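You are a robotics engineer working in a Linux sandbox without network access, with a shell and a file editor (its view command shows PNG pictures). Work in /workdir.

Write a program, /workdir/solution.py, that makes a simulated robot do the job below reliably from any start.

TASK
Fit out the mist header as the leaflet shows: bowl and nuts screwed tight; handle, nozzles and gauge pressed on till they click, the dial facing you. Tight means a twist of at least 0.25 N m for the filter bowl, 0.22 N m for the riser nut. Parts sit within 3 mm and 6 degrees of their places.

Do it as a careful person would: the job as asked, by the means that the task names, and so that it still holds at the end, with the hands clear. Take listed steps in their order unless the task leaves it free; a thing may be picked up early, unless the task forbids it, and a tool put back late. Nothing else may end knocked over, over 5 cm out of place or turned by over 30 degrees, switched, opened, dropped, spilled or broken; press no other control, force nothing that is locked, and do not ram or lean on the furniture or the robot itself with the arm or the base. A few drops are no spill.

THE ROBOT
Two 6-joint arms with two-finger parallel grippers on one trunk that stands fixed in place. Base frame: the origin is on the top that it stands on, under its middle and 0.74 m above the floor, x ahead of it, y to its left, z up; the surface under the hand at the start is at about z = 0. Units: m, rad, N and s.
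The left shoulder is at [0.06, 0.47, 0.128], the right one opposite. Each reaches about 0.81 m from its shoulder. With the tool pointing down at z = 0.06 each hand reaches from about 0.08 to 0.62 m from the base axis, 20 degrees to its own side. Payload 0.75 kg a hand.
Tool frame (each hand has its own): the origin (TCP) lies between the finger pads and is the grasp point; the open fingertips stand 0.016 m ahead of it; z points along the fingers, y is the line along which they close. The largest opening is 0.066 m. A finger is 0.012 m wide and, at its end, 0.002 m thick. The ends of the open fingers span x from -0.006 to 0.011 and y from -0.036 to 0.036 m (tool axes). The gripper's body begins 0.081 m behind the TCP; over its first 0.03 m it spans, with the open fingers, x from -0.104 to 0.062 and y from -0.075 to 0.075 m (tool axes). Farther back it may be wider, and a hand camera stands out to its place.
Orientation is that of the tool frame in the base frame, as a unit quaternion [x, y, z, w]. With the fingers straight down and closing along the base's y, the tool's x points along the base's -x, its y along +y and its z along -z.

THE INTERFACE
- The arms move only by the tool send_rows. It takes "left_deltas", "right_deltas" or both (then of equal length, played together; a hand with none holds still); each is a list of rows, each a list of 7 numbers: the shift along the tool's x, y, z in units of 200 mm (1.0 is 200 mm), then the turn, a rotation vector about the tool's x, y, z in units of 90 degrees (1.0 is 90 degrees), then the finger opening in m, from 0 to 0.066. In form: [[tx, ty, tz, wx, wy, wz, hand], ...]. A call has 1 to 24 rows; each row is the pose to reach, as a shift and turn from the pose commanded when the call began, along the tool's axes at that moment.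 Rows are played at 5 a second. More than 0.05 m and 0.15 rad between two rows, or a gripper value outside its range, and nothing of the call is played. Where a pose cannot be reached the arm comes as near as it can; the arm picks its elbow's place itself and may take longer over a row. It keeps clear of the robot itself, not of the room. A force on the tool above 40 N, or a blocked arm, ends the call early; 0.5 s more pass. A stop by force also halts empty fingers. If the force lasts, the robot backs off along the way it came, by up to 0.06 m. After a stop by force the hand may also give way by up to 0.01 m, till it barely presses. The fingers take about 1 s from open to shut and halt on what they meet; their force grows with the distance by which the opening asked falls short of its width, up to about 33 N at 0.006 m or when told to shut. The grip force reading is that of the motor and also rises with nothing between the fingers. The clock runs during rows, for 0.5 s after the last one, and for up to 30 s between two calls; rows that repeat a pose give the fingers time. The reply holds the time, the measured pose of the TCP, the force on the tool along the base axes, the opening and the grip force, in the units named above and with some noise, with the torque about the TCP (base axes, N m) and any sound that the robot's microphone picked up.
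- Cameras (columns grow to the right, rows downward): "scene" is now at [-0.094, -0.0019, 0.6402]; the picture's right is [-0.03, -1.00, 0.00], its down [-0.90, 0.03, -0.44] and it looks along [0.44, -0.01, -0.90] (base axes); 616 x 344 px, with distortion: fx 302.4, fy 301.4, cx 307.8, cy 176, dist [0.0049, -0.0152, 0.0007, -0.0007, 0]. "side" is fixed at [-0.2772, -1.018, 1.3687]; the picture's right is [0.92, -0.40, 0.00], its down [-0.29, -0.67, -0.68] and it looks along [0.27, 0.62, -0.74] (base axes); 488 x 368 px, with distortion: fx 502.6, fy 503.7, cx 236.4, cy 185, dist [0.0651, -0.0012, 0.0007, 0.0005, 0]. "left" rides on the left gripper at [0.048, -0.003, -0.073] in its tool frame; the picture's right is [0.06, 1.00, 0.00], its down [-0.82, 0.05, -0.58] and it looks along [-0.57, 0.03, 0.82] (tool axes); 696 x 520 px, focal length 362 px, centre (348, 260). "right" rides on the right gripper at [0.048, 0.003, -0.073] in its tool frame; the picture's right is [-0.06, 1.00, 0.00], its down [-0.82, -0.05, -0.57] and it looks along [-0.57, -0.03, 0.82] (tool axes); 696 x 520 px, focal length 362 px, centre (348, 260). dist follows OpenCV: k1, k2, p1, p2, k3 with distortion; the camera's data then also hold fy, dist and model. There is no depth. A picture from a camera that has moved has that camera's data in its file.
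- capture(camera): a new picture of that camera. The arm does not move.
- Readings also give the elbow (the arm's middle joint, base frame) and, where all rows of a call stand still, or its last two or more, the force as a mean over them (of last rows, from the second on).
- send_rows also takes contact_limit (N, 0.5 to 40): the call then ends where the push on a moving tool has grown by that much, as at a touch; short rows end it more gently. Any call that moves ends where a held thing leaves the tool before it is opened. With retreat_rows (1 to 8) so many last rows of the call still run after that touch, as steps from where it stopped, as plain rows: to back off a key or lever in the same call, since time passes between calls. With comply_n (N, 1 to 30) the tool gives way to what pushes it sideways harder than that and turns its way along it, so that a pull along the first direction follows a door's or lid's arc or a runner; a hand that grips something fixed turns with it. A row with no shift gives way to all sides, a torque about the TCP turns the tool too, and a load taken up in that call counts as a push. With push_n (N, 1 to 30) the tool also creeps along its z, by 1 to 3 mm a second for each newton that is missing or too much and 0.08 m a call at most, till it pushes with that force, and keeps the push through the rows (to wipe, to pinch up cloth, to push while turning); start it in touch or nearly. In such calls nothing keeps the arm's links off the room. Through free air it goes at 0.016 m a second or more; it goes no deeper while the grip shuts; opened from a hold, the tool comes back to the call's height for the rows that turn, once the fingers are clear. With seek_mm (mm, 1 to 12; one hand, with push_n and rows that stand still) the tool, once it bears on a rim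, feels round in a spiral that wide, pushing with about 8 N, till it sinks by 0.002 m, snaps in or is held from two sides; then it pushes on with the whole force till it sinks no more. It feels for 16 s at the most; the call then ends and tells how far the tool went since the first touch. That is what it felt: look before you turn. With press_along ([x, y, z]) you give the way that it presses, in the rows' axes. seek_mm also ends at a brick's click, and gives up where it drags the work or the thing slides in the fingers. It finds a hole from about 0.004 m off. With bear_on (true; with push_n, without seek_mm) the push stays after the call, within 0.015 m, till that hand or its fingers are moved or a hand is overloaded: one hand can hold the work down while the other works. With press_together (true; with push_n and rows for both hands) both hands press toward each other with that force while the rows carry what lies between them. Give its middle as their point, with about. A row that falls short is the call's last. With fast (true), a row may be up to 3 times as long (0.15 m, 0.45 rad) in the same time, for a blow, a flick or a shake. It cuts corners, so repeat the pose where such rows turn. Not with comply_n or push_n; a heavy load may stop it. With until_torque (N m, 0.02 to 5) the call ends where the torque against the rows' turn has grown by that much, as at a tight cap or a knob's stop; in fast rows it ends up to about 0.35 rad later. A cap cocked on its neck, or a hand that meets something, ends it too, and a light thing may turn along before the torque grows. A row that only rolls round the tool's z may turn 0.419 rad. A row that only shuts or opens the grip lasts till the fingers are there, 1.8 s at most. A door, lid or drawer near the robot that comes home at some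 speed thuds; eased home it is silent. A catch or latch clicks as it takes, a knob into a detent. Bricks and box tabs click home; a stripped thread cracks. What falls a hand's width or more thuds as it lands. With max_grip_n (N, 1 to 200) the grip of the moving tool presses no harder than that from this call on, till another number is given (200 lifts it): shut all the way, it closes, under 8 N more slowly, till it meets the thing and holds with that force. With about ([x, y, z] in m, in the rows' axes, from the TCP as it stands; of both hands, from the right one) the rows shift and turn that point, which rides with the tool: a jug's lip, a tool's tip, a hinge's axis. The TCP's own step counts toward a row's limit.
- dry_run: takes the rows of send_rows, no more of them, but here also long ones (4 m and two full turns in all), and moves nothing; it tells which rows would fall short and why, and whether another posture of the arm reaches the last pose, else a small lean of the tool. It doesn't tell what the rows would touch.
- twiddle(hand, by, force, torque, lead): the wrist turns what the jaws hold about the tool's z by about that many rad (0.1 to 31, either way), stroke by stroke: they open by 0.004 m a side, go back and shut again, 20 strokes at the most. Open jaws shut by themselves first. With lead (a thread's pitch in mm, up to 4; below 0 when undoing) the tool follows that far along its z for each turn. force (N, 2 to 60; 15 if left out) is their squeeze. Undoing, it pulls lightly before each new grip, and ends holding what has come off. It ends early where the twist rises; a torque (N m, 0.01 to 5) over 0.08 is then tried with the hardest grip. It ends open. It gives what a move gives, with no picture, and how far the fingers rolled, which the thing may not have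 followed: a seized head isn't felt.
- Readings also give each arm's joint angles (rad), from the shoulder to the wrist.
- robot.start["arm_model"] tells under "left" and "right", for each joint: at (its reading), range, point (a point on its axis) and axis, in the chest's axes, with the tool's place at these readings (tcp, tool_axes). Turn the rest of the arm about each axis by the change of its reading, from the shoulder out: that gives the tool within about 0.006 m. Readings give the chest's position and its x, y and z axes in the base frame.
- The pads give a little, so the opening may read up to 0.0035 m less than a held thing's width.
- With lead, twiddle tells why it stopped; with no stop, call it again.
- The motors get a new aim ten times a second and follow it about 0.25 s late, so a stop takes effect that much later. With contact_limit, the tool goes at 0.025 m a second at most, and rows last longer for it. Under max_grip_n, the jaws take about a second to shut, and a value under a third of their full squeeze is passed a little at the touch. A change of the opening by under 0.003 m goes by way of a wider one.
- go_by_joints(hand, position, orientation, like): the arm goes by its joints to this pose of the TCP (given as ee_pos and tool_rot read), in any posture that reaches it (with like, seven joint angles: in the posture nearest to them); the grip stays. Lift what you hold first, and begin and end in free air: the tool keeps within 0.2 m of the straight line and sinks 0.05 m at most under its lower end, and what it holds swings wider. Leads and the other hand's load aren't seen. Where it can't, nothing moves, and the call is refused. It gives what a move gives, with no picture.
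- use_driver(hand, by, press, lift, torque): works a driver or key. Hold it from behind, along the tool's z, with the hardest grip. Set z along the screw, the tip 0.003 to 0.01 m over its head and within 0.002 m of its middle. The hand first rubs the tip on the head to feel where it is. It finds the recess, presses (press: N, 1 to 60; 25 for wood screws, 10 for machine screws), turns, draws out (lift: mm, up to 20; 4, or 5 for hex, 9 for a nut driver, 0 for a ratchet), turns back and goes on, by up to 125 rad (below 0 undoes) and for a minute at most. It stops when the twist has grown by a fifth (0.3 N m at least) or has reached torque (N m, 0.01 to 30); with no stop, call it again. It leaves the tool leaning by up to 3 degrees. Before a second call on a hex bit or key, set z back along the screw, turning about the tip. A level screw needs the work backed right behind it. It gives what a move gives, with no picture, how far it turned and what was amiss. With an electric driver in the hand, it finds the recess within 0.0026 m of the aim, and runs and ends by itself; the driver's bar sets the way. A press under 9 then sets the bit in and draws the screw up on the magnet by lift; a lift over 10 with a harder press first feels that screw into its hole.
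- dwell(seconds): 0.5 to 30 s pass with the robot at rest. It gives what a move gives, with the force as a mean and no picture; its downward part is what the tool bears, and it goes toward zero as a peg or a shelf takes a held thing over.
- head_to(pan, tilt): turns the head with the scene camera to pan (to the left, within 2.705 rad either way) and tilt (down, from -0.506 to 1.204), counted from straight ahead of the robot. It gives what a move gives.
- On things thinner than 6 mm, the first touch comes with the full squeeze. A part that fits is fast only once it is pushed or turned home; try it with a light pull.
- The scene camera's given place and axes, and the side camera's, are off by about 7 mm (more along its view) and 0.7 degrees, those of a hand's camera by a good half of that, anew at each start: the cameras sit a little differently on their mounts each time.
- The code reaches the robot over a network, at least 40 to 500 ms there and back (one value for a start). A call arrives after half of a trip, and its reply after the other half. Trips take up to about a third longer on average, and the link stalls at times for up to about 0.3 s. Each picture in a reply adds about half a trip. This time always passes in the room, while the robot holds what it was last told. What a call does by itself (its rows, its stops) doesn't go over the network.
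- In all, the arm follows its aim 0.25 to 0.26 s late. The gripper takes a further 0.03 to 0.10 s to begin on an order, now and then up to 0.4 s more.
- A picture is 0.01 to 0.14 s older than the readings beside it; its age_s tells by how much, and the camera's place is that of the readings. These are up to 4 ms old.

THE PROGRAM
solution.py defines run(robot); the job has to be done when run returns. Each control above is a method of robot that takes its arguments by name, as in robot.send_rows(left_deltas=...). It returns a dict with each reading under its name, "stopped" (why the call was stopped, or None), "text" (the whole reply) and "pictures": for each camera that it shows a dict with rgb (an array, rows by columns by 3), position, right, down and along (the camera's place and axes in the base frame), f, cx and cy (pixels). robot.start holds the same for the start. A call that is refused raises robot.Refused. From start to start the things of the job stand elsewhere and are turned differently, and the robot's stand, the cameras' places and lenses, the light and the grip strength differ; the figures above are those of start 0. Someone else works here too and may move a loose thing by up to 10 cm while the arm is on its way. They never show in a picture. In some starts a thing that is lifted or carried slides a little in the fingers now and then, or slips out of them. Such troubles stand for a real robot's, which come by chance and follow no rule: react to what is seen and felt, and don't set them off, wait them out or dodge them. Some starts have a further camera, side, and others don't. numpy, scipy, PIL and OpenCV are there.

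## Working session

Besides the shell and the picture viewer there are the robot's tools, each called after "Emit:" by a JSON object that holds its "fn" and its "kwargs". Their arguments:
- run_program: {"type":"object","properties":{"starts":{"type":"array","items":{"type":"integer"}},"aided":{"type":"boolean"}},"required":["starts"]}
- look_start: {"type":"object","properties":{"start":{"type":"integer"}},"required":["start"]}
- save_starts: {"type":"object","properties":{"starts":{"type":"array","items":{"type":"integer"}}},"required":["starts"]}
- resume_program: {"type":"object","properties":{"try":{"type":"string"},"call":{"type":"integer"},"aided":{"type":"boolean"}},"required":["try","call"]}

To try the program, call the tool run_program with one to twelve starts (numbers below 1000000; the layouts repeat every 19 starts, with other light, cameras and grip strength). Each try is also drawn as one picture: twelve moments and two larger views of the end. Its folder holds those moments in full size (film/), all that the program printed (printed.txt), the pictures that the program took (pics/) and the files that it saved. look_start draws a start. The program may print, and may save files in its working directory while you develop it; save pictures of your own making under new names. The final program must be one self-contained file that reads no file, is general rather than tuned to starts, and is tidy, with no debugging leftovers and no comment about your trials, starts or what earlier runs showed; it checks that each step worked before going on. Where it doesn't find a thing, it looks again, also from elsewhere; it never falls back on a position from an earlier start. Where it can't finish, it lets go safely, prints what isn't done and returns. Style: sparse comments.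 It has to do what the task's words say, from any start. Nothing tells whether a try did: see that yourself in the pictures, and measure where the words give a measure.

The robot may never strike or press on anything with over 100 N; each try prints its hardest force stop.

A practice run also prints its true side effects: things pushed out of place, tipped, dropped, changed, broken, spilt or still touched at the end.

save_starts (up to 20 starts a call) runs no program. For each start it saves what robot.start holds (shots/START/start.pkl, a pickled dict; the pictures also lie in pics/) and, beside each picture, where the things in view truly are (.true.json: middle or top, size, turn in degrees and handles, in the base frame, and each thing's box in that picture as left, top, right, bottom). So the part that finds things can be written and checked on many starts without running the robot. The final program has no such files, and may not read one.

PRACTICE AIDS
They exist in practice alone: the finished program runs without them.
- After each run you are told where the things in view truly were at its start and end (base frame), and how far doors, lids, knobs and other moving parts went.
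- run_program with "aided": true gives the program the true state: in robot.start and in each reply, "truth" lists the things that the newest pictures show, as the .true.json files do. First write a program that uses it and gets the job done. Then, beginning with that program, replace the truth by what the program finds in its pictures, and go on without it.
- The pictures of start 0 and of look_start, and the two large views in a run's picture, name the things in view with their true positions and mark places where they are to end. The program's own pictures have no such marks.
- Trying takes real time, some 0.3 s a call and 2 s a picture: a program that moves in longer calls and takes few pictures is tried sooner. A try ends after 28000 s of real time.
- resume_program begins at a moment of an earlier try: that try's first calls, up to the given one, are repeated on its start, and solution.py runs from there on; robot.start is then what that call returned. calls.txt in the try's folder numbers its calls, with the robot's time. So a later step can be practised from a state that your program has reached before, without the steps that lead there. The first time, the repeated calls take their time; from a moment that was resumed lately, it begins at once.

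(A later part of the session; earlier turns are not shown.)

```bash
cd /workdir && cat src/h_find.py src/i_arm.py src/j_bench.py
```

```text
# ---------------------------------------------------------------- finding things

CELL = 4 * MM
GRID = np.stack(np.meshgrid(np.arange(-0.08, 0.7, CELL), np.arange(-0.62, 0.62, CELL), [0.0],
                            indexing="ij"), -1)[:, :, 0]
UNTELLING = [PAINT[name] for name in ("wood", "any", "hole", "brass")]


def lookup(image, pixels, outside=0.0):
    pixels = np.clip(pixels, -9, 9999).astype(np.float32)
    return cv2.remap(image, pixels, None, cv2.INTER_LINEAR, borderValue=outside)


def spot_bar(view, height, areas):
    """Where something that lies about along y shows best; areas(x, y) gives its paints, in mm."""
    pixels = view.project(GRID + height * Z)
    run = np.arange(-70, 71) * CELL / MM
    u, v = np.meshgrid(run, run, indexing="ij")
    best = (-1.0, None)
    for yaw in np.arange(-120, -59, 2) * DEG:
        paints = areas(u * np.cos(yaw) + v * np.sin(yaw), v * np.cos(yaw) - u * np.sin(yaw))
        worth = sum(cv2.filter2D(lookup(view.likeness(PAINT[name]), pixels), -1,
                                 (area / area.sum()).astype(np.float32), borderType=cv2.BORDER_CONSTANT)
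                    for name, area in paints.items())
        at = np.unravel_index(worth.argmax(), worth.shape)
        best = max(best, (worth[at], upright(GRID[at], yaw)), key=lambda option: option[0])
    return best[1]


def spot_header(view):
    """The header's pose, or None: a white bar on wood, with the dark filter head near one end."""
    def areas(x, y):
        head = np.hypot(x - FILTER_X, y)
        return {"white": (abs(x - 10) < 222) & (abs(y) < 9) & (head > 34), "black": head < 20,
                "wood": (abs(x) < 262) & (abs(y) < 45) & (head > 45) & ((abs(y) > 30) | (x > 248))}

    guess = spot_bar(view, 50 * MM, areas)
    found = fit(view, lambda frame: outline(view, HEADER.at(frame), spacing=2), guess,
                doubt(guess, (15, 15, 1), (0.3, 0.3, 3)), search=8, reaches=(3, 2, 2))
    return upright(found.frame[:3, 3] * (1, 1, 0), yaw_of(found.frame)) if found.good(0.45) else None


def spot_leaflet(view, header):
    """The pose of the leaflet's foot, which stands behind the header, or None."""
    inside = np.array([(x, 0, z) for x in np.linspace(-200, 200, 21) for z in (6, 14)]
                      + [(x, 0, z) for x in (-203, 203) for z in range(20, 200, 12)]) * MM
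    outside = np.array([(x, 0, -8) for x in np.linspace(-200, 200, 42)]
                       + [(x, 0, z) for x in (-219, 219) for z in range(20, 200, 12)]) * MM
    lean = pose(turn=LEAFLET.frames[0, :3, :3])
    paper = view.likeness(PAINT["steel"])
    shifts = np.stack(np.meshgrid(np.arange(-0.2, 0.2, CELL), np.arange(0.08, 0.3, CELL), [0]), -1)
    places, best = carry(header, shifts.reshape(-1, 1, 3)), (0.35, None)
    for yaw in yaw_of(header) + np.arange(-20, 21, 1.5) * DEG:
        turn = pose(turn=Z * yaw) @ lean
        worth = (lookup(paper, view.project(places + carry(turn, inside)), 0.3)
                 - lookup(paper, view.project(places + carry(turn, outside)), 0.3)).mean(1)
        best = max(best, (worth.max(), upright(places[worth.argmax(), 0], yaw)), key=lambda option: option[0])
    return best[1]


def uncovered(view, shape):
    """The pixels in which none of shape shows, other than its wood."""
    mask = np.zeros(view.free.shape, np.uint8)
    angle = (np.arange(12) + 0.5) * np.pi / 6
    ring = np.array([(np.cos(a), np.sin(a), z) for a in angle for z in (-1, 1)])
    for frame, half, boxy, paints in zip(*shape.fields()):
        corners = carry(frame, (np.sign(ring) if boxy else ring) * half)
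        if paints[0] != PAINT["wood"] and (corners - view.eye).dot(view.camera[:3, 2]).max() > 0.02:
            pixels = np.clip(view.project(corners), -9999, 9999).astype(np.int32)
            cv2.fillConvexPoly(mask, cv2.convexHull(pixels), 1)
    return (view.free & (cv2.dilate(mask, np.ones((3, 3), np.uint8)) == 0)).astype(np.float32)


def probes(view, shape):
    """Points that show shape from this view with their paints, and points just around it."""
    pixels = view.project(shape.cloud(15 * MM))
    low, high = pixels.min(0), pixels.max(0)
    step = max(norm(high - low) / 36, 0.7)
    grid = np.stack(np.meshgrid(*(np.arange(a - 5 * step, b + 5 * step, step) for a, b in zip(low, high))), -1)
    rays = view.rays(grid.reshape(-1, 2))
    depth, paint, _ = shape.cast(view.eye, rays)
    hit = (paint != PAINT["wood"]).astype(np.uint8).reshape(grid.shape[:2])
    around = cv2.dilate(hit, np.ones((9, 9), np.uint8)) > cv2.dilate(hit, np.ones((3, 3), np.uint8))
    points = view.eye + rays * np.where(np.isfinite(depth), depth, np.median(depth[hit.ravel() > 0]))[:, None]
    inner, outer = (at[::len(at) // 70 + 1] for at in map(np.flatnonzero, (~np.isin(paint, UNTELLING), around)))
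    return points[inner], paint[inner], points[outer]


def resemblance(view, shape, shifts, clear):
    """How well shape, shifted by each of shifts, stands out from the bench in the clear pixels."""
    inner, paints, outer = probes(view, shape)
    inner, outer = (view.project(points + shifts[:, None]) for points in (inner, outer))
    own, beside = np.zeros(inner.shape[:2]), np.zeros(outer.shape[:2])
    for paint in set(paints):
        own[:, paints == paint] = lookup(view.likeness(paint), inner[:, paints == paint])
        beside = np.maximum(beside, lookup(view.likeness(paint), outer))
    inner, outer = lookup(clear, inner), lookup(clear, outer)
    return (((own * inner).sum(1) / (inner.sum(1) + 0.1 * len(paints))
             - (beside * outer).sum(1) / (outer.sum(1) + 1e-3)) * np.minimum(inner.mean(1) / 0.5, 1))


def sightings(view, kind, stances, clear, count=5):
    """The places where a part shows best in one of the stances, as (worth, pose)."""
    paints = set(kind.shape.paints.ravel()) - set(UNTELLING)
    hint = np.max([view.likeness(paint) for paint in paints], 0) * clear
    found = []
    for stance in stances:
        keys = carry(stance, [(x * kind.width, 0, kind.grip) for x in (0, -0.45, 0.45)])
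        cells = GRID[np.max([lookup(hint, view.project(GRID + key)) for key in keys], 0) > 0.5]
        cells = cells[(cells - view.eye) @ view.camera[:3, 2] > 0.08]
        tiles = np.floor(cells[:, :2] / 0.1) @ (100, 1)
        for tile in np.unique(tiles):
            near = cells[tiles == tile]
            middle = near.mean(0)
            worth = resemblance(view, kind.shape.at(moved(stance, middle)), near - middle, clear)
            found += [(worth[i], moved(stance, near[i])) for i in np.flatnonzero(worth > 0.25)]
    best = []
    for worth, frame in sorted(found, key=lambda option: -option[0]):
        if len(best) < count and all(norm(frame[:3, 3] - other[:3, 3]) > 0.03 for _, other in best):
            best.append((worth, frame))
    return best


# ---------------------------------------------------------------- moving an arm

def dead_band(joints):
    """A joint stays put while its aim leads it by its sag, give or take its friction."""
    upper, fore = np.sin(joints[1]), np.sin(joints[1] + joints[2])
    sag = np.array([0, -16.6 * upper - 10.8 * fore, -9.7 * fore, 0, -1, 0])
    return sag * 1e-3, (np.array([4, 3, 4, 1.5, 1.5, 3]) + 0.5 * np.abs(sag)) * 1e-3


def pulled_in(chain, tool, reach):
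    """The pose, shifted level toward the shoulder till the wrist is within reach of it."""
    wrist = chain.wrist(tool)
    excess = norm(wrist[:2]) - np.sqrt(max(reach ** 2 - wrist[2] ** 2, 0.02))
    return moved(tool, -max(excess, 0) * unit(wrist * (1, 1, 0)))


def sweep(chain, start, goal, shift=0.03, turn=0.11, samples=8):
    """Joint angles from start to goal, in steps that shift and turn the tool by no more than that."""
    tools = [chain.forward(joints) for joints in np.linspace(start, goal, samples + 1)]
    steps = np.array([gap(a, b) for a, b in zip(tools, tools[1:])])
    count = int(samples * max(norm(steps[:, :3]).max() / shift, norm(steps[:, 3:]).max() / turn)) + 1
    return list(np.linspace(start, goal, count + 1)[1:])


class Arm:
    """Moves a hand to true poses, and keeps track of the aim that the motors have.

    load is the thing in the fingers, and held its pose in the tool frame.
    """

    def __init__(self, robot, hand):
        self.robot, self.hand, self.side = robot, hand, 1 if hand == "left" else -1
        self.chain = Chain(robot.start["arm_model"][hand], robot.start["chest position"])
        self.misreading = Misreading(self.chain)
        self.mount = camera_mount(hand)
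        self.opening, self.load, self.held, self.clicked = OPEN, None, None, False
        self.read(robot.start)

    def read(self, reply):
        """Takes in a reply; the aim is then only a guess, unless the caller knows it."""
        joints = self.chain.from_reading(reply[self.hand + "_joint angles"])
        tool, jacobian = self.chain.jacobian(joints)
        slope, miss = jacobian[:3], reply[self.hand + "_ee_pos"] - tool[:3, 3]
        self.joints = joints + slope.T @ np.linalg.solve(slope @ slope.T + 0.05 * np.eye(3), miss)
        self.gap, self.force, self.torque = (
            np.array(reply[self.hand + key]) for key in ("_finger_gap", "_force", "_ft_torque"))
        self.aim, self.sure = self.joints, False
        return reply

    def true_pose(self, joints):
        return nudged(self.chain.forward(joints), self.misreading.error(joints))

    @property
    def tool(self):
        return self.true_pose(self.joints)

    @property
    def shape(self):
        """The arm's links and its gripper, with some to spare."""
        lean = pose(self.chain.shoulder, Z * self.joints[0]) @ pose(turn=Y * self.joints[1])
        fore = lean @ pose(Z * self.chain.upper, Y * self.joints[2])
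        return (block((-75, -45, 0), (45, 45, 340), "any").at(lean) + post(42, -30, 320, "any").at(fore)
                + gripper(self.gap).at(self.tool))

    def solve(self, tool, spare=0.0, rounds=3):
        """The joint readings at which the tool truly has this pose, or None."""
        joints = self.chain.solve(pulled_in(self.chain, tool, 0.595), -1e-3)
        for _ in range(rounds):
            if joints is not None:
                joints = self.chain.solve(nudged(tool, -self.misreading.error(joints)), spare)
        return joints

    def set_aim(self, aim):
        """Gives the motors their aim outright; rows only shift it, and their small errors add up."""
        aim = np.clip(aim, *self.chain.limits)
        tool = self.chain.forward(aim)
        try:
            reply = self.read(self.robot.go_by_joints(
                hand=self.hand, position=tool[:3, 3].tolist(),
                orientation=Rotation.from_matrix(tool[:3, :3]).as_quat().tolist(),
                like=self.chain.to_reading(aim)))
        except self.robot.Refused:
            return
        if not reply["stopped"]:
            self.aim, self.sure = aim, True

    def regain_aim(self):
        self.set_aim(self.joints + dead_band(self.joints)[0])

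    def settle(self, goal, within):
        """Corrects the last few millimetres, mainly sideways; tells how far off the tool stays."""
        for left in range(4, -1, -1):
            joints, miss = self.solve(goal), norm(gap(self.tool, goal)[:3] * (1, 1, 0.4))
            if joints is None or miss < within or miss > 15 * MM or not left:
                return miss
            way = np.sign(joints - self.joints) * (np.abs(joints - self.joints) > 0.7e-3)
            sag, friction = dead_band(joints)
            self.set_aim(joints + sag + way * np.maximum(friction, way * (self.aim - self.joints - sag)))

    def send(self, aims, **options):
        start, sure = inverse(self.chain.forward(self.aim)), self.sure
        steps = [start @ self.chain.forward(aim) for aim in aims]
        rows = [[*(s[:3, 3] / 0.2).tolist(), *(rotvec(s) / (np.pi / 2)).tolist(), float(self.opening)]
                for s in steps]
        try:
            reply = self.read(self.robot.send_rows(**{self.hand + "_deltas": rows}, **options))
        except self.robot.Refused as refusal:
            self.sure = False
            raise Trouble(f"a move was refused ({refusal})") from None
        self.clicked |= any(sound in reply["text"] for sound in ("heard: snap", "heard: click"))
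        halted = reply["stopped"] or "out of reach" in reply["text"]
        if not halted:
            self.aim, self.sure = aims[-1], sure
        if self.load and self.gap < self.load.kind.width - 6 * MM:
            name, self.load = self.load.kind.name, None
            raise Trouble(f"the {name} slipped out of the fingers")
        if halted and not (reply["stopped"] and "until_torque" in options):
            raise Trouble(reply["stopped"] or "the arm can't get there")
        return reply

    def play(self, path, **options):
        """Takes the joints along path, each led by its sag and friction; tells if it went all the way."""
        if any(joints is None for joints in path):
            raise Trouble("the place is out of reach")
        aims, joints = [self.aim], self.joints
        for goal in path:
            step = np.where(np.abs(goal - joints) > 1e-3, goal - joints, 0)
            joints = joints + step
            sag, friction = dead_band(joints)
            aims += sweep(self.chain, aims[-1], joints + sag + np.sign(step) * friction, 0.045, 0.14, 1)
        return not any(self.send(aims[i:i + 24], **options)["stopped"] for i in range(1, len(aims), 24))

    def straight(self, start, goal, step):
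        """Joint angles along a line, with None where it is out of reach."""
        miss = gap(start, goal)
        count = int(max(norm(miss[:3]) / step, norm(miss[3:]) / 0.08)) + 1
        return [self.solve(between(start, goal, (i + 1) / count)) for i in range(count)]

    def line(self, goal, step=6 * MM):
        return self.play(self.straight(self.tool, goal, step))

    def relax(self):
        self.play([self.joints])

    def fingers(self, opening):
        self.opening = opening
        self.send([self.aim])

    def look(self):
        view = View(self.robot.capture(camera=self.hand)["pictures"][self.hand])
        view.camera = self.tool @ self.mount
        hide_fingers(view, self.tool, self.gap)
        return view

    def find_mount(self, picture):
        """Finds how the camera sits from the open fingers in its picture."""
        view = View(picture)
        view.camera = camera_mount(self.hand)
        found = max((fit(view, finger_outline(self.gap).at, pose(view.camera[:3, 2] * depth * MM),
                         doubt(np.eye(4), 6, 0.4), view.eye, 45, (10, 6, 4, 2.5, 2))
                     for depth in range(-12, 13, 3)), key=lambda option: option.share)
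        if found.good(0.8):
            self.mount = inverse(found.frame) @ view.camera
        return found.good(0.8)

    def find_self(self, view, header, around):
        """Corrects the tool's pose, and the view's, by where the header shows among things around."""
        tool = self.tool
        held = self.load.kind.shape.at(tool @ self.held) if self.load else Shape()
        found = fit(view, lambda frame: outline(view, HEADER.at(frame), around.at(frame @ inverse(header)) + held),
                    header, self.misreading.weight(self.joints), about=tool[:3, 3],
                    search=50, reaches=(12, 8, 6, 4, 2.5, 2, 2))
        if found.good(0.55, 100):
            error = gap(self.chain.forward(self.joints), header @ inverse(found.frame) @ tool)
            self.misreading.learn(self.joints, error, found.weight)
            view.camera = self.tool @ self.mount
        return found.good(0.55, 100)

    def find_load(self, view, around):
        """Finds how the load sits in the fingers: about as before, unless it has plainly slid."""
        kind, tool = self.load.kind, self.tool
        guess = tool @ self.held
        firm, slid = (
            fit(view, lambda frame: outline(view, kind.shape.at(frame), around, spacing=3), guess,
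                doubt(tool, shift, turn), about=carry(guess, Z * kind.grip), search=search, reaches=reaches)
            for shift, turn, search, reaches in (((0.8, 0.3, 0.5), (0.4, 0.6, 0.3), 0, (4, 3, 2, 2)),
                                                 ((4, 0.5, 4), (1, 5, 0.5), 30, (12, 8, 6, 4, 3, 2, 2))))
        found = slid if slid.count > 1.15 * firm.count + 5 else firm
        if found.good(0.4):
            self.held = inverse(tool) @ found.frame
        return found.good(0.4)


# ---------------------------------------------------------------- what is on the bench

class Thing:
    """A part; its place is known to about unsure mm. On a thread, it has been turned so far."""

    def __init__(self, kind, frame, unsure=2.0):
        self.kind, self.frame, self.unsure, self.turned = kind, frame, unsure, 0.0

    @property
    def shape(self):
        return self.kind.shape.at(self.frame)

    @property
    def cloud(self):
        return carry(self.frame, self.kind.cloud)


class Bench:
    """The header, the parts that are loose or fitted, and the stands that parts wait on."""

    def __init__(self, header, leaflet):
        self.header = header
        self.fixtures = HEADER.at(header) + (BODY + LEAFLET.at(leaflet)).blank()
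        self.fixed = self.fixtures.cloud(16 * MM)
        self.loose, self.fitted, self.stands = [], [], {}

    def shapes(self, without=None):
        return joined(thing.shape for thing in self.loose + self.fitted if thing is not without)

    def cloud(self, without=None):
        stands = [cloud for kind, cloud in self.stands.items() if not without or kind is not without.kind]
        return np.vstack([self.fixed, *stands]
                         + [thing.cloud for thing in self.loose + self.fitted if thing is not without])

    def seat(self, kind, x):
        return self.header @ pose((x * MM, 0, kind.seat))

    def missing(self, kind):
        return len(STEPS[kind]) - sum(thing.kind is kind for thing in self.loose + self.fitted)

    def match(self, view, thing, far, rise=0.3, lean=0.2, guess=None):
        """Fits a thing that is up to about far mm off, rise mm in height and lean degrees."""
        kind, guess = thing.kind, thing.frame if guess is None else guess
        around = self.fixtures + self.shapes(thing)
        stand = post(30, -8, 14, "wood") if kind is RISER and guess[2, 3] < 0.02 else Shape()
        scale = view.f * MM / norm(guess[:3, 3] - view.eye)
        return fit(view, lambda frame: outline(view, kind.shape.at(frame), around + stand.at(frame), 2 + (scale > 1)),
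                   guess, doubt(upright(guess[:3, 3]), (far, far, rise), (lean, lean, 20 if kind.period else 0.01)),
                   search=int(min(1.5 * far * scale, 40)), reaches=(8, 5, 3, 2, 2) if scale > 1 else (4, 3, 2, 2))

    def clear_pixels(self, view, without=None):
        return uncovered(view, self.fixtures + self.shapes(without))

    def check(self, view, thing, rise=0.3):
        """Updates a loose thing from a view, and forgets it where it is plainly gone."""
        clear = self.clear_pixels(view, thing)
        pixels = view.project(thing.cloud[None])
        if lookup(view.free.astype(np.float32), pixels).mean() < 0.5:
            return False
        guesses = [thing.frame]
        if thing.kind.stand and thing.unsure > 6:
            guesses = [pose((*thing.frame[:2, 3], z), thing.frame[:3, :3]) for z in (thing.kind.stand, 0)]
        found = max((self.match(view, thing, max(thing.unsure, 6), rise, guess=guess) for guess in guesses),
                    key=lambda option: option.share + 5 * option.frame[2, 3])
        likeness = resemblance(view, thing.kind.shape.at(found.frame), np.zeros((1, 3)), clear)[0]
        hidden = lookup(clear, pixels).mean() < 0.8
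        if found.good(0.45, 15) and (hidden or likeness * found.share > 0.22):
            unsure = 20 * norm(found.frame[:3, 3] - view.eye) + view.unsure
            if unsure < thing.unsure + 3 or norm(gap(thing.frame, found.frame)[:3]) > 2 * unsure * MM:
                thing.frame, thing.unsure = levelled(thing.frame, found.frame), unsure
            return True
        if not hidden and likeness * found.share < 0.12:
            self.loose.remove(thing)
        return False

    def search(self, view, without=()):
        """Adds the missing parts that show in a view, the plainest first."""
        clear, options = self.clear_pixels(view), []
        for kind in STEPS:
            if self.missing(kind) > (kind in without):
                for _, frame in sightings(view, kind, stances(kind), clear):
                    found = self.match(view, Thing(kind, frame), 4)
                    options.append((found.share * (1 - 10 * (kind.stand - frame[2, 3])), Thing(kind, levelled(frame, found.frame), 10 + view.unsure)))
        while options:
            options = [(share, thing) for share, thing in options if self.missing(thing.kind) > (thing.kind in without)
                       and all(norm(thing.frame[:2, 3] - other.frame[:2, 3]) > 0.8 * (thing.kind.radius + other.kind.radius)
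                               for other in self.loose)]
            worth = [share * resemblance(view, thing.shape, np.zeros((1, 3)), clear)[0] for share, thing in options]
            if max(worth, default=0) < 0.27:
                break
            self.loose.append(options.pop(np.argmax(worth))[1])
            clear = self.clear_pixels(view)
        self.note_stands(view)

    def update(self, view, sought=None):
        """Takes in a view; the thing sought is forgotten unless it shows."""
        for thing in list(self.loose):
            if norm(thing.frame[:3, 3] - view.eye) < 0.42 or view.unsure:
                if not self.check(view, thing) and thing is sought and thing in self.loose:
                    self.loose.remove(thing)
        self.search(view)

    def note_stands(self, view):
        """The seal waits on a rest, the risers in a block that has a spare hole at its long end."""
        seals, risers = ([thing.frame[:3, 3] * (1, 1, 0) for thing in self.loose
                          if thing.kind is kind and abs(thing.frame[2, 3] - kind.stand) < 4 * MM]
                         for kind in (SEAL, RISER))
        if seals:
            self.stands[SEAL] = post(48, 0, 16, "wood").cloud(12 * MM) + seals[0]
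        if len(risers) == 3 and RISER not in self.stands:
            middle = np.mean(risers, 0)
            way = unit(max(risers, key=lambda at: norm(at - middle)) - middle)
            holes = view.project(middle + 22 * MM * Z + np.array([[way], [-way]]) * np.linspace(0.108, 0.122, 9)[:, None])
            dark = (1 - view.likeness(PAINT["wood"])) * self.clear_pixels(view)
            way = way * (1, -1)[lookup(dark, holes).max(1).argmax()]
            self.stands[RISER] = block((-70, -30, 0), (140, 30, 22), "wood").at(
                upright(middle, np.arctan2(way[1], way[0]))).cloud(12 * MM)


def stances(kind):
    """The poses, about the origin, in which a part may be found."""
    yaws = np.arange(0, kind.period, np.pi / 4) if kind.period else [0]
    return [upright(Z * height, yaw) for yaw in yaws for height in {kind.stand, 0.0}]


def levelled(before, after):
    """The pose after, but leaning just as before did."""
    return pose(after[:3, 3], (pose(turn=Z * gap(before, after)[5]) @ before)[:3, :3])
```

```bash
cd /workdir && cat src/k_plan.py
```

```text
# ---------------------------------------------------------------- planning

DOWN = np.diag([-1.0, 1.0, -1.0])
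PAD_X = 2 * MM
TILTS = np.array([0, 7, -7, 14, -14, 21, -21, 28, -28]) * DEG
RELAY_COST, HOPELESS = 3.0, 25.0


def grasp(kind, yaw, tilt):
    """The tool's pose in a part's frame; with tilt above zero the camera's side is the lower."""
    return (upright(Z * kind.grip, yaw) @ pose(turn=-Y * tilt) @ pose(turn=DOWN)
            @ pose((-PAD_X, 0, -kind.ahead)))


def twins(frame, period):
    """The poses in which a part looks the same."""
    return [frame @ pose(turn=Z * yaw) for yaw in np.arange(0, 6.28, period or 15 * DEG)]


def room(body, tool, cloud):
    """How far each solid of body, carried by the tool, keeps from the cloud and the bench."""
    near = carry(inverse(tool), cloud[norm(cloud - carry(tool, -0.08 * Z)) < 0.19])
    frames = tool @ body.frames
    above = frames[:, 2, 3] - (np.abs(frames[:, 2, :3]) * body.halves).sum(1) + 4 * MM
    return np.minimum(body.distances(near).min(1, initial=0.1), above)


def crowding(rooms):
    """The cost of passing things that closely; the gripper's body wants more room than its fingers."""
    scale = np.where(np.arange(len(rooms)) < 5, 7 * MM, 3 * MM)
    return np.exp(-np.maximum(rooms, -0.01) / scale).max() * 5 + 20 * (rooms.min() < 0)


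def strain(arm, tools):
    """The cost of the postures for these poses; infinite if one is out of reach."""
    cost = 0.0
    for tool in tools:
        joints = arm.solve(tool, 0.1, rounds=1)
        if joints is None:
            return np.inf
        cost = max(cost, (np.exp(-(joints[2] - 0.25) / 0.15) + np.exp(-(joints[4] - 0.3) / 0.2)
                          + np.exp((joints[2] - 2.6) / 0.1) + 0.1 * (joints[5] / 2) ** 2))
    return cost


def beside(cloud, kind, seat):
    """The cloud without what a part sits on or over."""
    local = carry(inverse(seat), cloud)
    return cloud[(norm(local[:, :2]) > 0.03) | (local[:, 2] > kind.height)]


def holds(kind, shifts=(0,)):
    """The ways to hold a part, each with its cost."""
    return [(0.5 * (tilt / (14 * DEG)) ** 2 + abs(shift) / 0.02, pose(X * shift) @ grasp(kind, yaw, tilt))
            for shift in shifts for tilt in TILTS for yaw in kind.yaws]


class Move:
    """One carry: arm takes the thing, seen as frame, with hold; it goes to the place x or to spot."""

    def __init__(self, arm, thing, frame, hold, x=None, spot=None):
        self.arm, self.thing, self.frame, self.hold, self.x, self.spot = arm, thing, frame, hold, x, spot


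class Planner:
    """Chooses parts, arms and grasps, and shuns tool poses that have given trouble."""

    def __init__(self, bench, arms):
        self.bench, self.arms, self.shunned = bench, arms, []

    def qualms(self, arm, tool):
        misses = [gap(tool, other) for hand, other in self.shunned if hand is arm]
        return sum(2 * np.exp(-(norm(miss[:3]) / 0.04) ** 2 - (norm(miss[3:]) / 0.6) ** 2) for miss in misses)

    def best_twin(self, arm, kind, frames, hold, rise, cloud, facing=0.0):
        """The cheapest of frames to hold a part at, and up to rise above: (cost, frame)."""
        body, options = gripper(kind.opening), []
        for frame in frames:
            tool = frame @ hold
            cost = self.qualms(arm, tool) + facing * (1 + tool[0, 0])
            options.append((cost + strain(arm, [tool, moved(tool, rise * Z)]), frame))
        best = (np.inf, None)
        for cost, frame in sorted(options, key=lambda option: option[0]):
            if cost >= best[0]:
                break
            cost += max(crowding(room(body, moved(frame @ hold, up * Z), cloud)) for up in (0, rise / 2, rise))
            best = cheapest([best, (cost, frame)])
        return best

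    def taking(self, thing, arm, hold, more=np.zeros((0, 3))):
        kind, cloud = thing.kind, np.vstack([self.bench.cloud(thing), more])
        return self.best_twin(arm, kind, twins(thing.frame, kind.period), hold, kind.clearing, cloud)

    def fitting(self, kind, x, arm, hold):
        seat = self.bench.seat(kind, x)
        return self.best_twin(arm, kind, twins(seat, kind.period), hold, max(kind.entry + 12 * MM, kind.clearing),
                              beside(self.bench.cloud(), kind, seat), 0.2)

    def best_hold(self, options, *costs):
        """The arm and the one of the holds for which the costs are least: (cost, (arm, hold))."""
        best = (np.inf, None)
        for cost, hold in sorted(options, key=lambda option: option[0]):
            for arm in self.arms:
                total = cost
                for price in costs:
                    total += price(arm, hold)[0] if total < best[0] else 0
                best = cheapest([best, (total, (arm, hold))])
        return best

    def next_move(self, kind, xs):
        """The next carry toward filling the places xs: straight there, or to a spot on the way."""
        things = [thing for thing in self.bench.loose if thing.kind is kind]
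        taking = {thing: remembered(partial(self.taking, thing)) for thing in things}
        fitting = {x: remembered(partial(self.fitting, kind, x)) for x in xs}

        @lru_cache(None)
        def way(thing, x):
            direct, choice = self.best_hold(holds(kind), taking[thing], fitting[x])
            if direct < RELAY_COST:
                return direct, choice
            halves = self.best_hold(relay_holds(thing), taking[thing])[0] + self.best_hold(holds(kind), fitting[x])[0]
            return cheapest([(direct, choice), (halves + RELAY_COST, None)])

        pairings = [list(zip(some, order)) for some in permutations(things, min(len(things), len(xs)))
                    for order in permutations(xs, len(some))]
        pairs = min(pairings, key=lambda pairs: sum(min(way(*pair)[0], 100) for pair in pairs))
        thing, x = min(pairs, key=lambda pair: way(*pair)[0])
        cost, choice = way(thing, x)
        if cost > HOPELESS:
            raise Trouble(f"there is no room to handle the {kind.name}")
        if choice is None:
            return self.relay(thing, [x])
        return Move(choice[0], thing, taking[thing](*choice)[1], choice[1], x=x)

    def relay(self, thing, xs):
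        arm, hold = self.best_hold(relay_holds(thing), partial(self.taking, thing))[1]
        return Move(arm, thing, self.taking(thing, arm, hold)[1], hold, spot=self.free_spot(thing, arm, hold, xs))

    def hemmed_in(self, thing):
        """Whether the parts that are fitted before a thing would leave little room to take it."""
        earlier = list(STEPS)[:list(STEPS).index(thing.kind) + 1]
        more = np.vstack([carry(self.bench.seat(kind, x), kind.cloud) for kind in earlier for x in STEPS[kind]])
        if norm(more[:, :2] - thing.frame[:2, 3]).min() > 0.13:
            return False
        now, later = (self.best_hold(relay_holds(thing), partial(self.taking, thing, more=cloud))[0]
                      for cloud in (more[:0], more))
        return now < HOPELESS and later > now + RELAY_COST

    def free_spot(self, thing, arm, hold, xs):
        """A pose on the open bench where arm can stand a thing, on its way to one of the places xs."""
        kind, cloud, options = thing.kind, self.bench.cloud(thing), []
        taker = min((self.best_hold(holds(kind), partial(self.fitting, kind, x)) for x in xs),
                    key=lambda option: option[0])[1]
        taker, next_hold = taker or (arm, hold)
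        for at in GRID[35:130:6, 55:260:6].reshape(-1, 3):
            tool = upright(at) @ grasp(kind, 0, 0)
            far = max(norm(hand.chain.wrist(tool)) for hand in (arm, taker))
            free = norm(cloud[:, :2] - at[:2]).min() - kind.radius
            if far < 0.6 and free > 12 * MM and carry(inverse(self.bench.header), at)[1] < -0.1:
                cost = np.exp((far - 0.57) / 0.02) + 3 * np.exp(-free / 0.02) + np.exp((0.14 - norm(at)) / 0.03)
                options.append((cost, upright(at)))
        best = (np.inf, None)
        for cost, spot in sorted(options, key=lambda option: option[0])[:8]:
            for frame in twins(spot, 30 * DEG) if kind.period else [spot]:
                put, goal = self.best_twin(arm, kind, twins(frame, kind.period), hold, kind.clearing, cloud)
                take = self.best_twin(taker, kind, twins(frame, kind.period), next_hold, kind.clearing, cloud)[0]
                best = cheapest([best, (cost + put + min(take, 10), goal)])
        if best[0] > HOPELESS:
            raise Trouble(f"there is no free spot for the {kind.name}")
        return best[1]

    def stroke(self, kind, seat):
        """The best way to turn a part: arm, tilt, the yaws about seat to turn between, and one to come in at."""
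        body, cloud = gripper(kind.width + 10 * MM), beside(self.bench.cloud(), kind, seat)
        yaws, best = np.arange(128) * np.pi / 32, (np.inf, None)

        def roll(arm, tool):
            joints = [arm.solve(moved(tool, up * Z), 0.08, rounds=2) for up in (-2 * MM, kind.travel)]
            if any(angles is None for angles in joints) or crowding(room(body, tool, cloud)) > 3.3:
                return np.nan
            return joints[0][5]

        for tilt, arm in product(TILTS, self.arms):
            lean = 0.5 * (tilt / (14 * DEG)) ** 2
            if lean + 0.5 > best[0]:
                break
            rolls = np.tile([roll(arm, seat @ grasp(kind, yaw, tilt)) for yaw in yaws[:64]], 2)
            for run in np.split(yaws, np.flatnonzero(~(np.abs(np.diff(rolls)) < 1)) + 1):
                if len(run) > 3:
                    tools = [(yaw, seat @ grasp(kind, yaw, tilt)) for yaw in run[::2]]
                    entering, yaw = cheapest([
                        (strain(arm, [moved(tool, (kind.entry + 12 * MM) * Z)]) + self.qualms(arm, tool)
                         + crowding(room(body, tool, cloud)), yaw) for yaw, tool in tools])
                    cost = lean + 3 / (run[-1] - run[0]) + 0.3 * entering
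                    best = cheapest([best, (cost, (arm, tilt, run[0], run[-1], yaw))])
        if best[1] is None:
            raise Trouble(f"there is no room to turn the {kind.name}")
        return best[1]


def relay_holds(thing):
    return holds(thing.kind, (0, -18 * MM, 18 * MM) if thing.kind is HANDLE else (0,))


def remembered(price):
    known = {}

    def recall(arm, hold):
        key = (arm, hold.tobytes())
        if key not in known:
            known[key] = price(arm, hold)
        return known[key]
    return recall


def reachable(path):
    return list(takewhile(lambda joints: joints is not None, path))


def route(arm, goal, cloud):
    """A path to goal that goes up, over and down, well clear of things."""
    start, body = arm.tool, gripper(max(arm.opening, arm.gap))
    if arm.load:
        body += arm.load.kind.shape.at(arm.held)

    def over(end, height, reach):
        rise = height - end[2, 3]
        return pulled_in(arm.chain, moved(end, Z * rise), max(
            reach, norm(arm.chain.wrist(end)) - 0.3 * rise - 0.585 + reach))

    best, lowest = (np.inf, None), max(start[2, 3], goal[2, 3])
    for reach in (0.585, 0.5, 0.4):
        for height in np.arange(lowest, max(lowest + 0.01, 0.33), 0.03):
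            if best[0] < 0.01 * (height - lowest) / (10 * MM) + 0.3:
                break
            top = over(goal, height, reach)
            up = [arm.joints] + reachable(arm.straight(start, over(start, height, reach), 20 * MM))
            down = reachable([arm.solve(goal)] + arm.straight(goal, top, 15 * MM))[::-1]
            if not down:
                raise Trouble("the place is out of reach")
            across, down = sweep(arm.chain, up[-1], down[0]), down[1:]
            cost = 0.01 * (len(up) + len(across) + len(down))
            for joints in across + up + down:
                if cost < best[0]:
                    tool = arm.true_pose(joints)
                    away = min(norm(tool[:3, 3] - end[:3, 3]) for end in (start, goal))
                    spare = room(body, tool, cloud).min()
                    cost += np.exp(-max(spare, -0.01) / min(1 * MM + 0.1 * away, 8 * MM)) * min(away / 0.02, 1) * 4
            best = cheapest([best, (cost, up[1:] + across + down)])
    return best[1]
```

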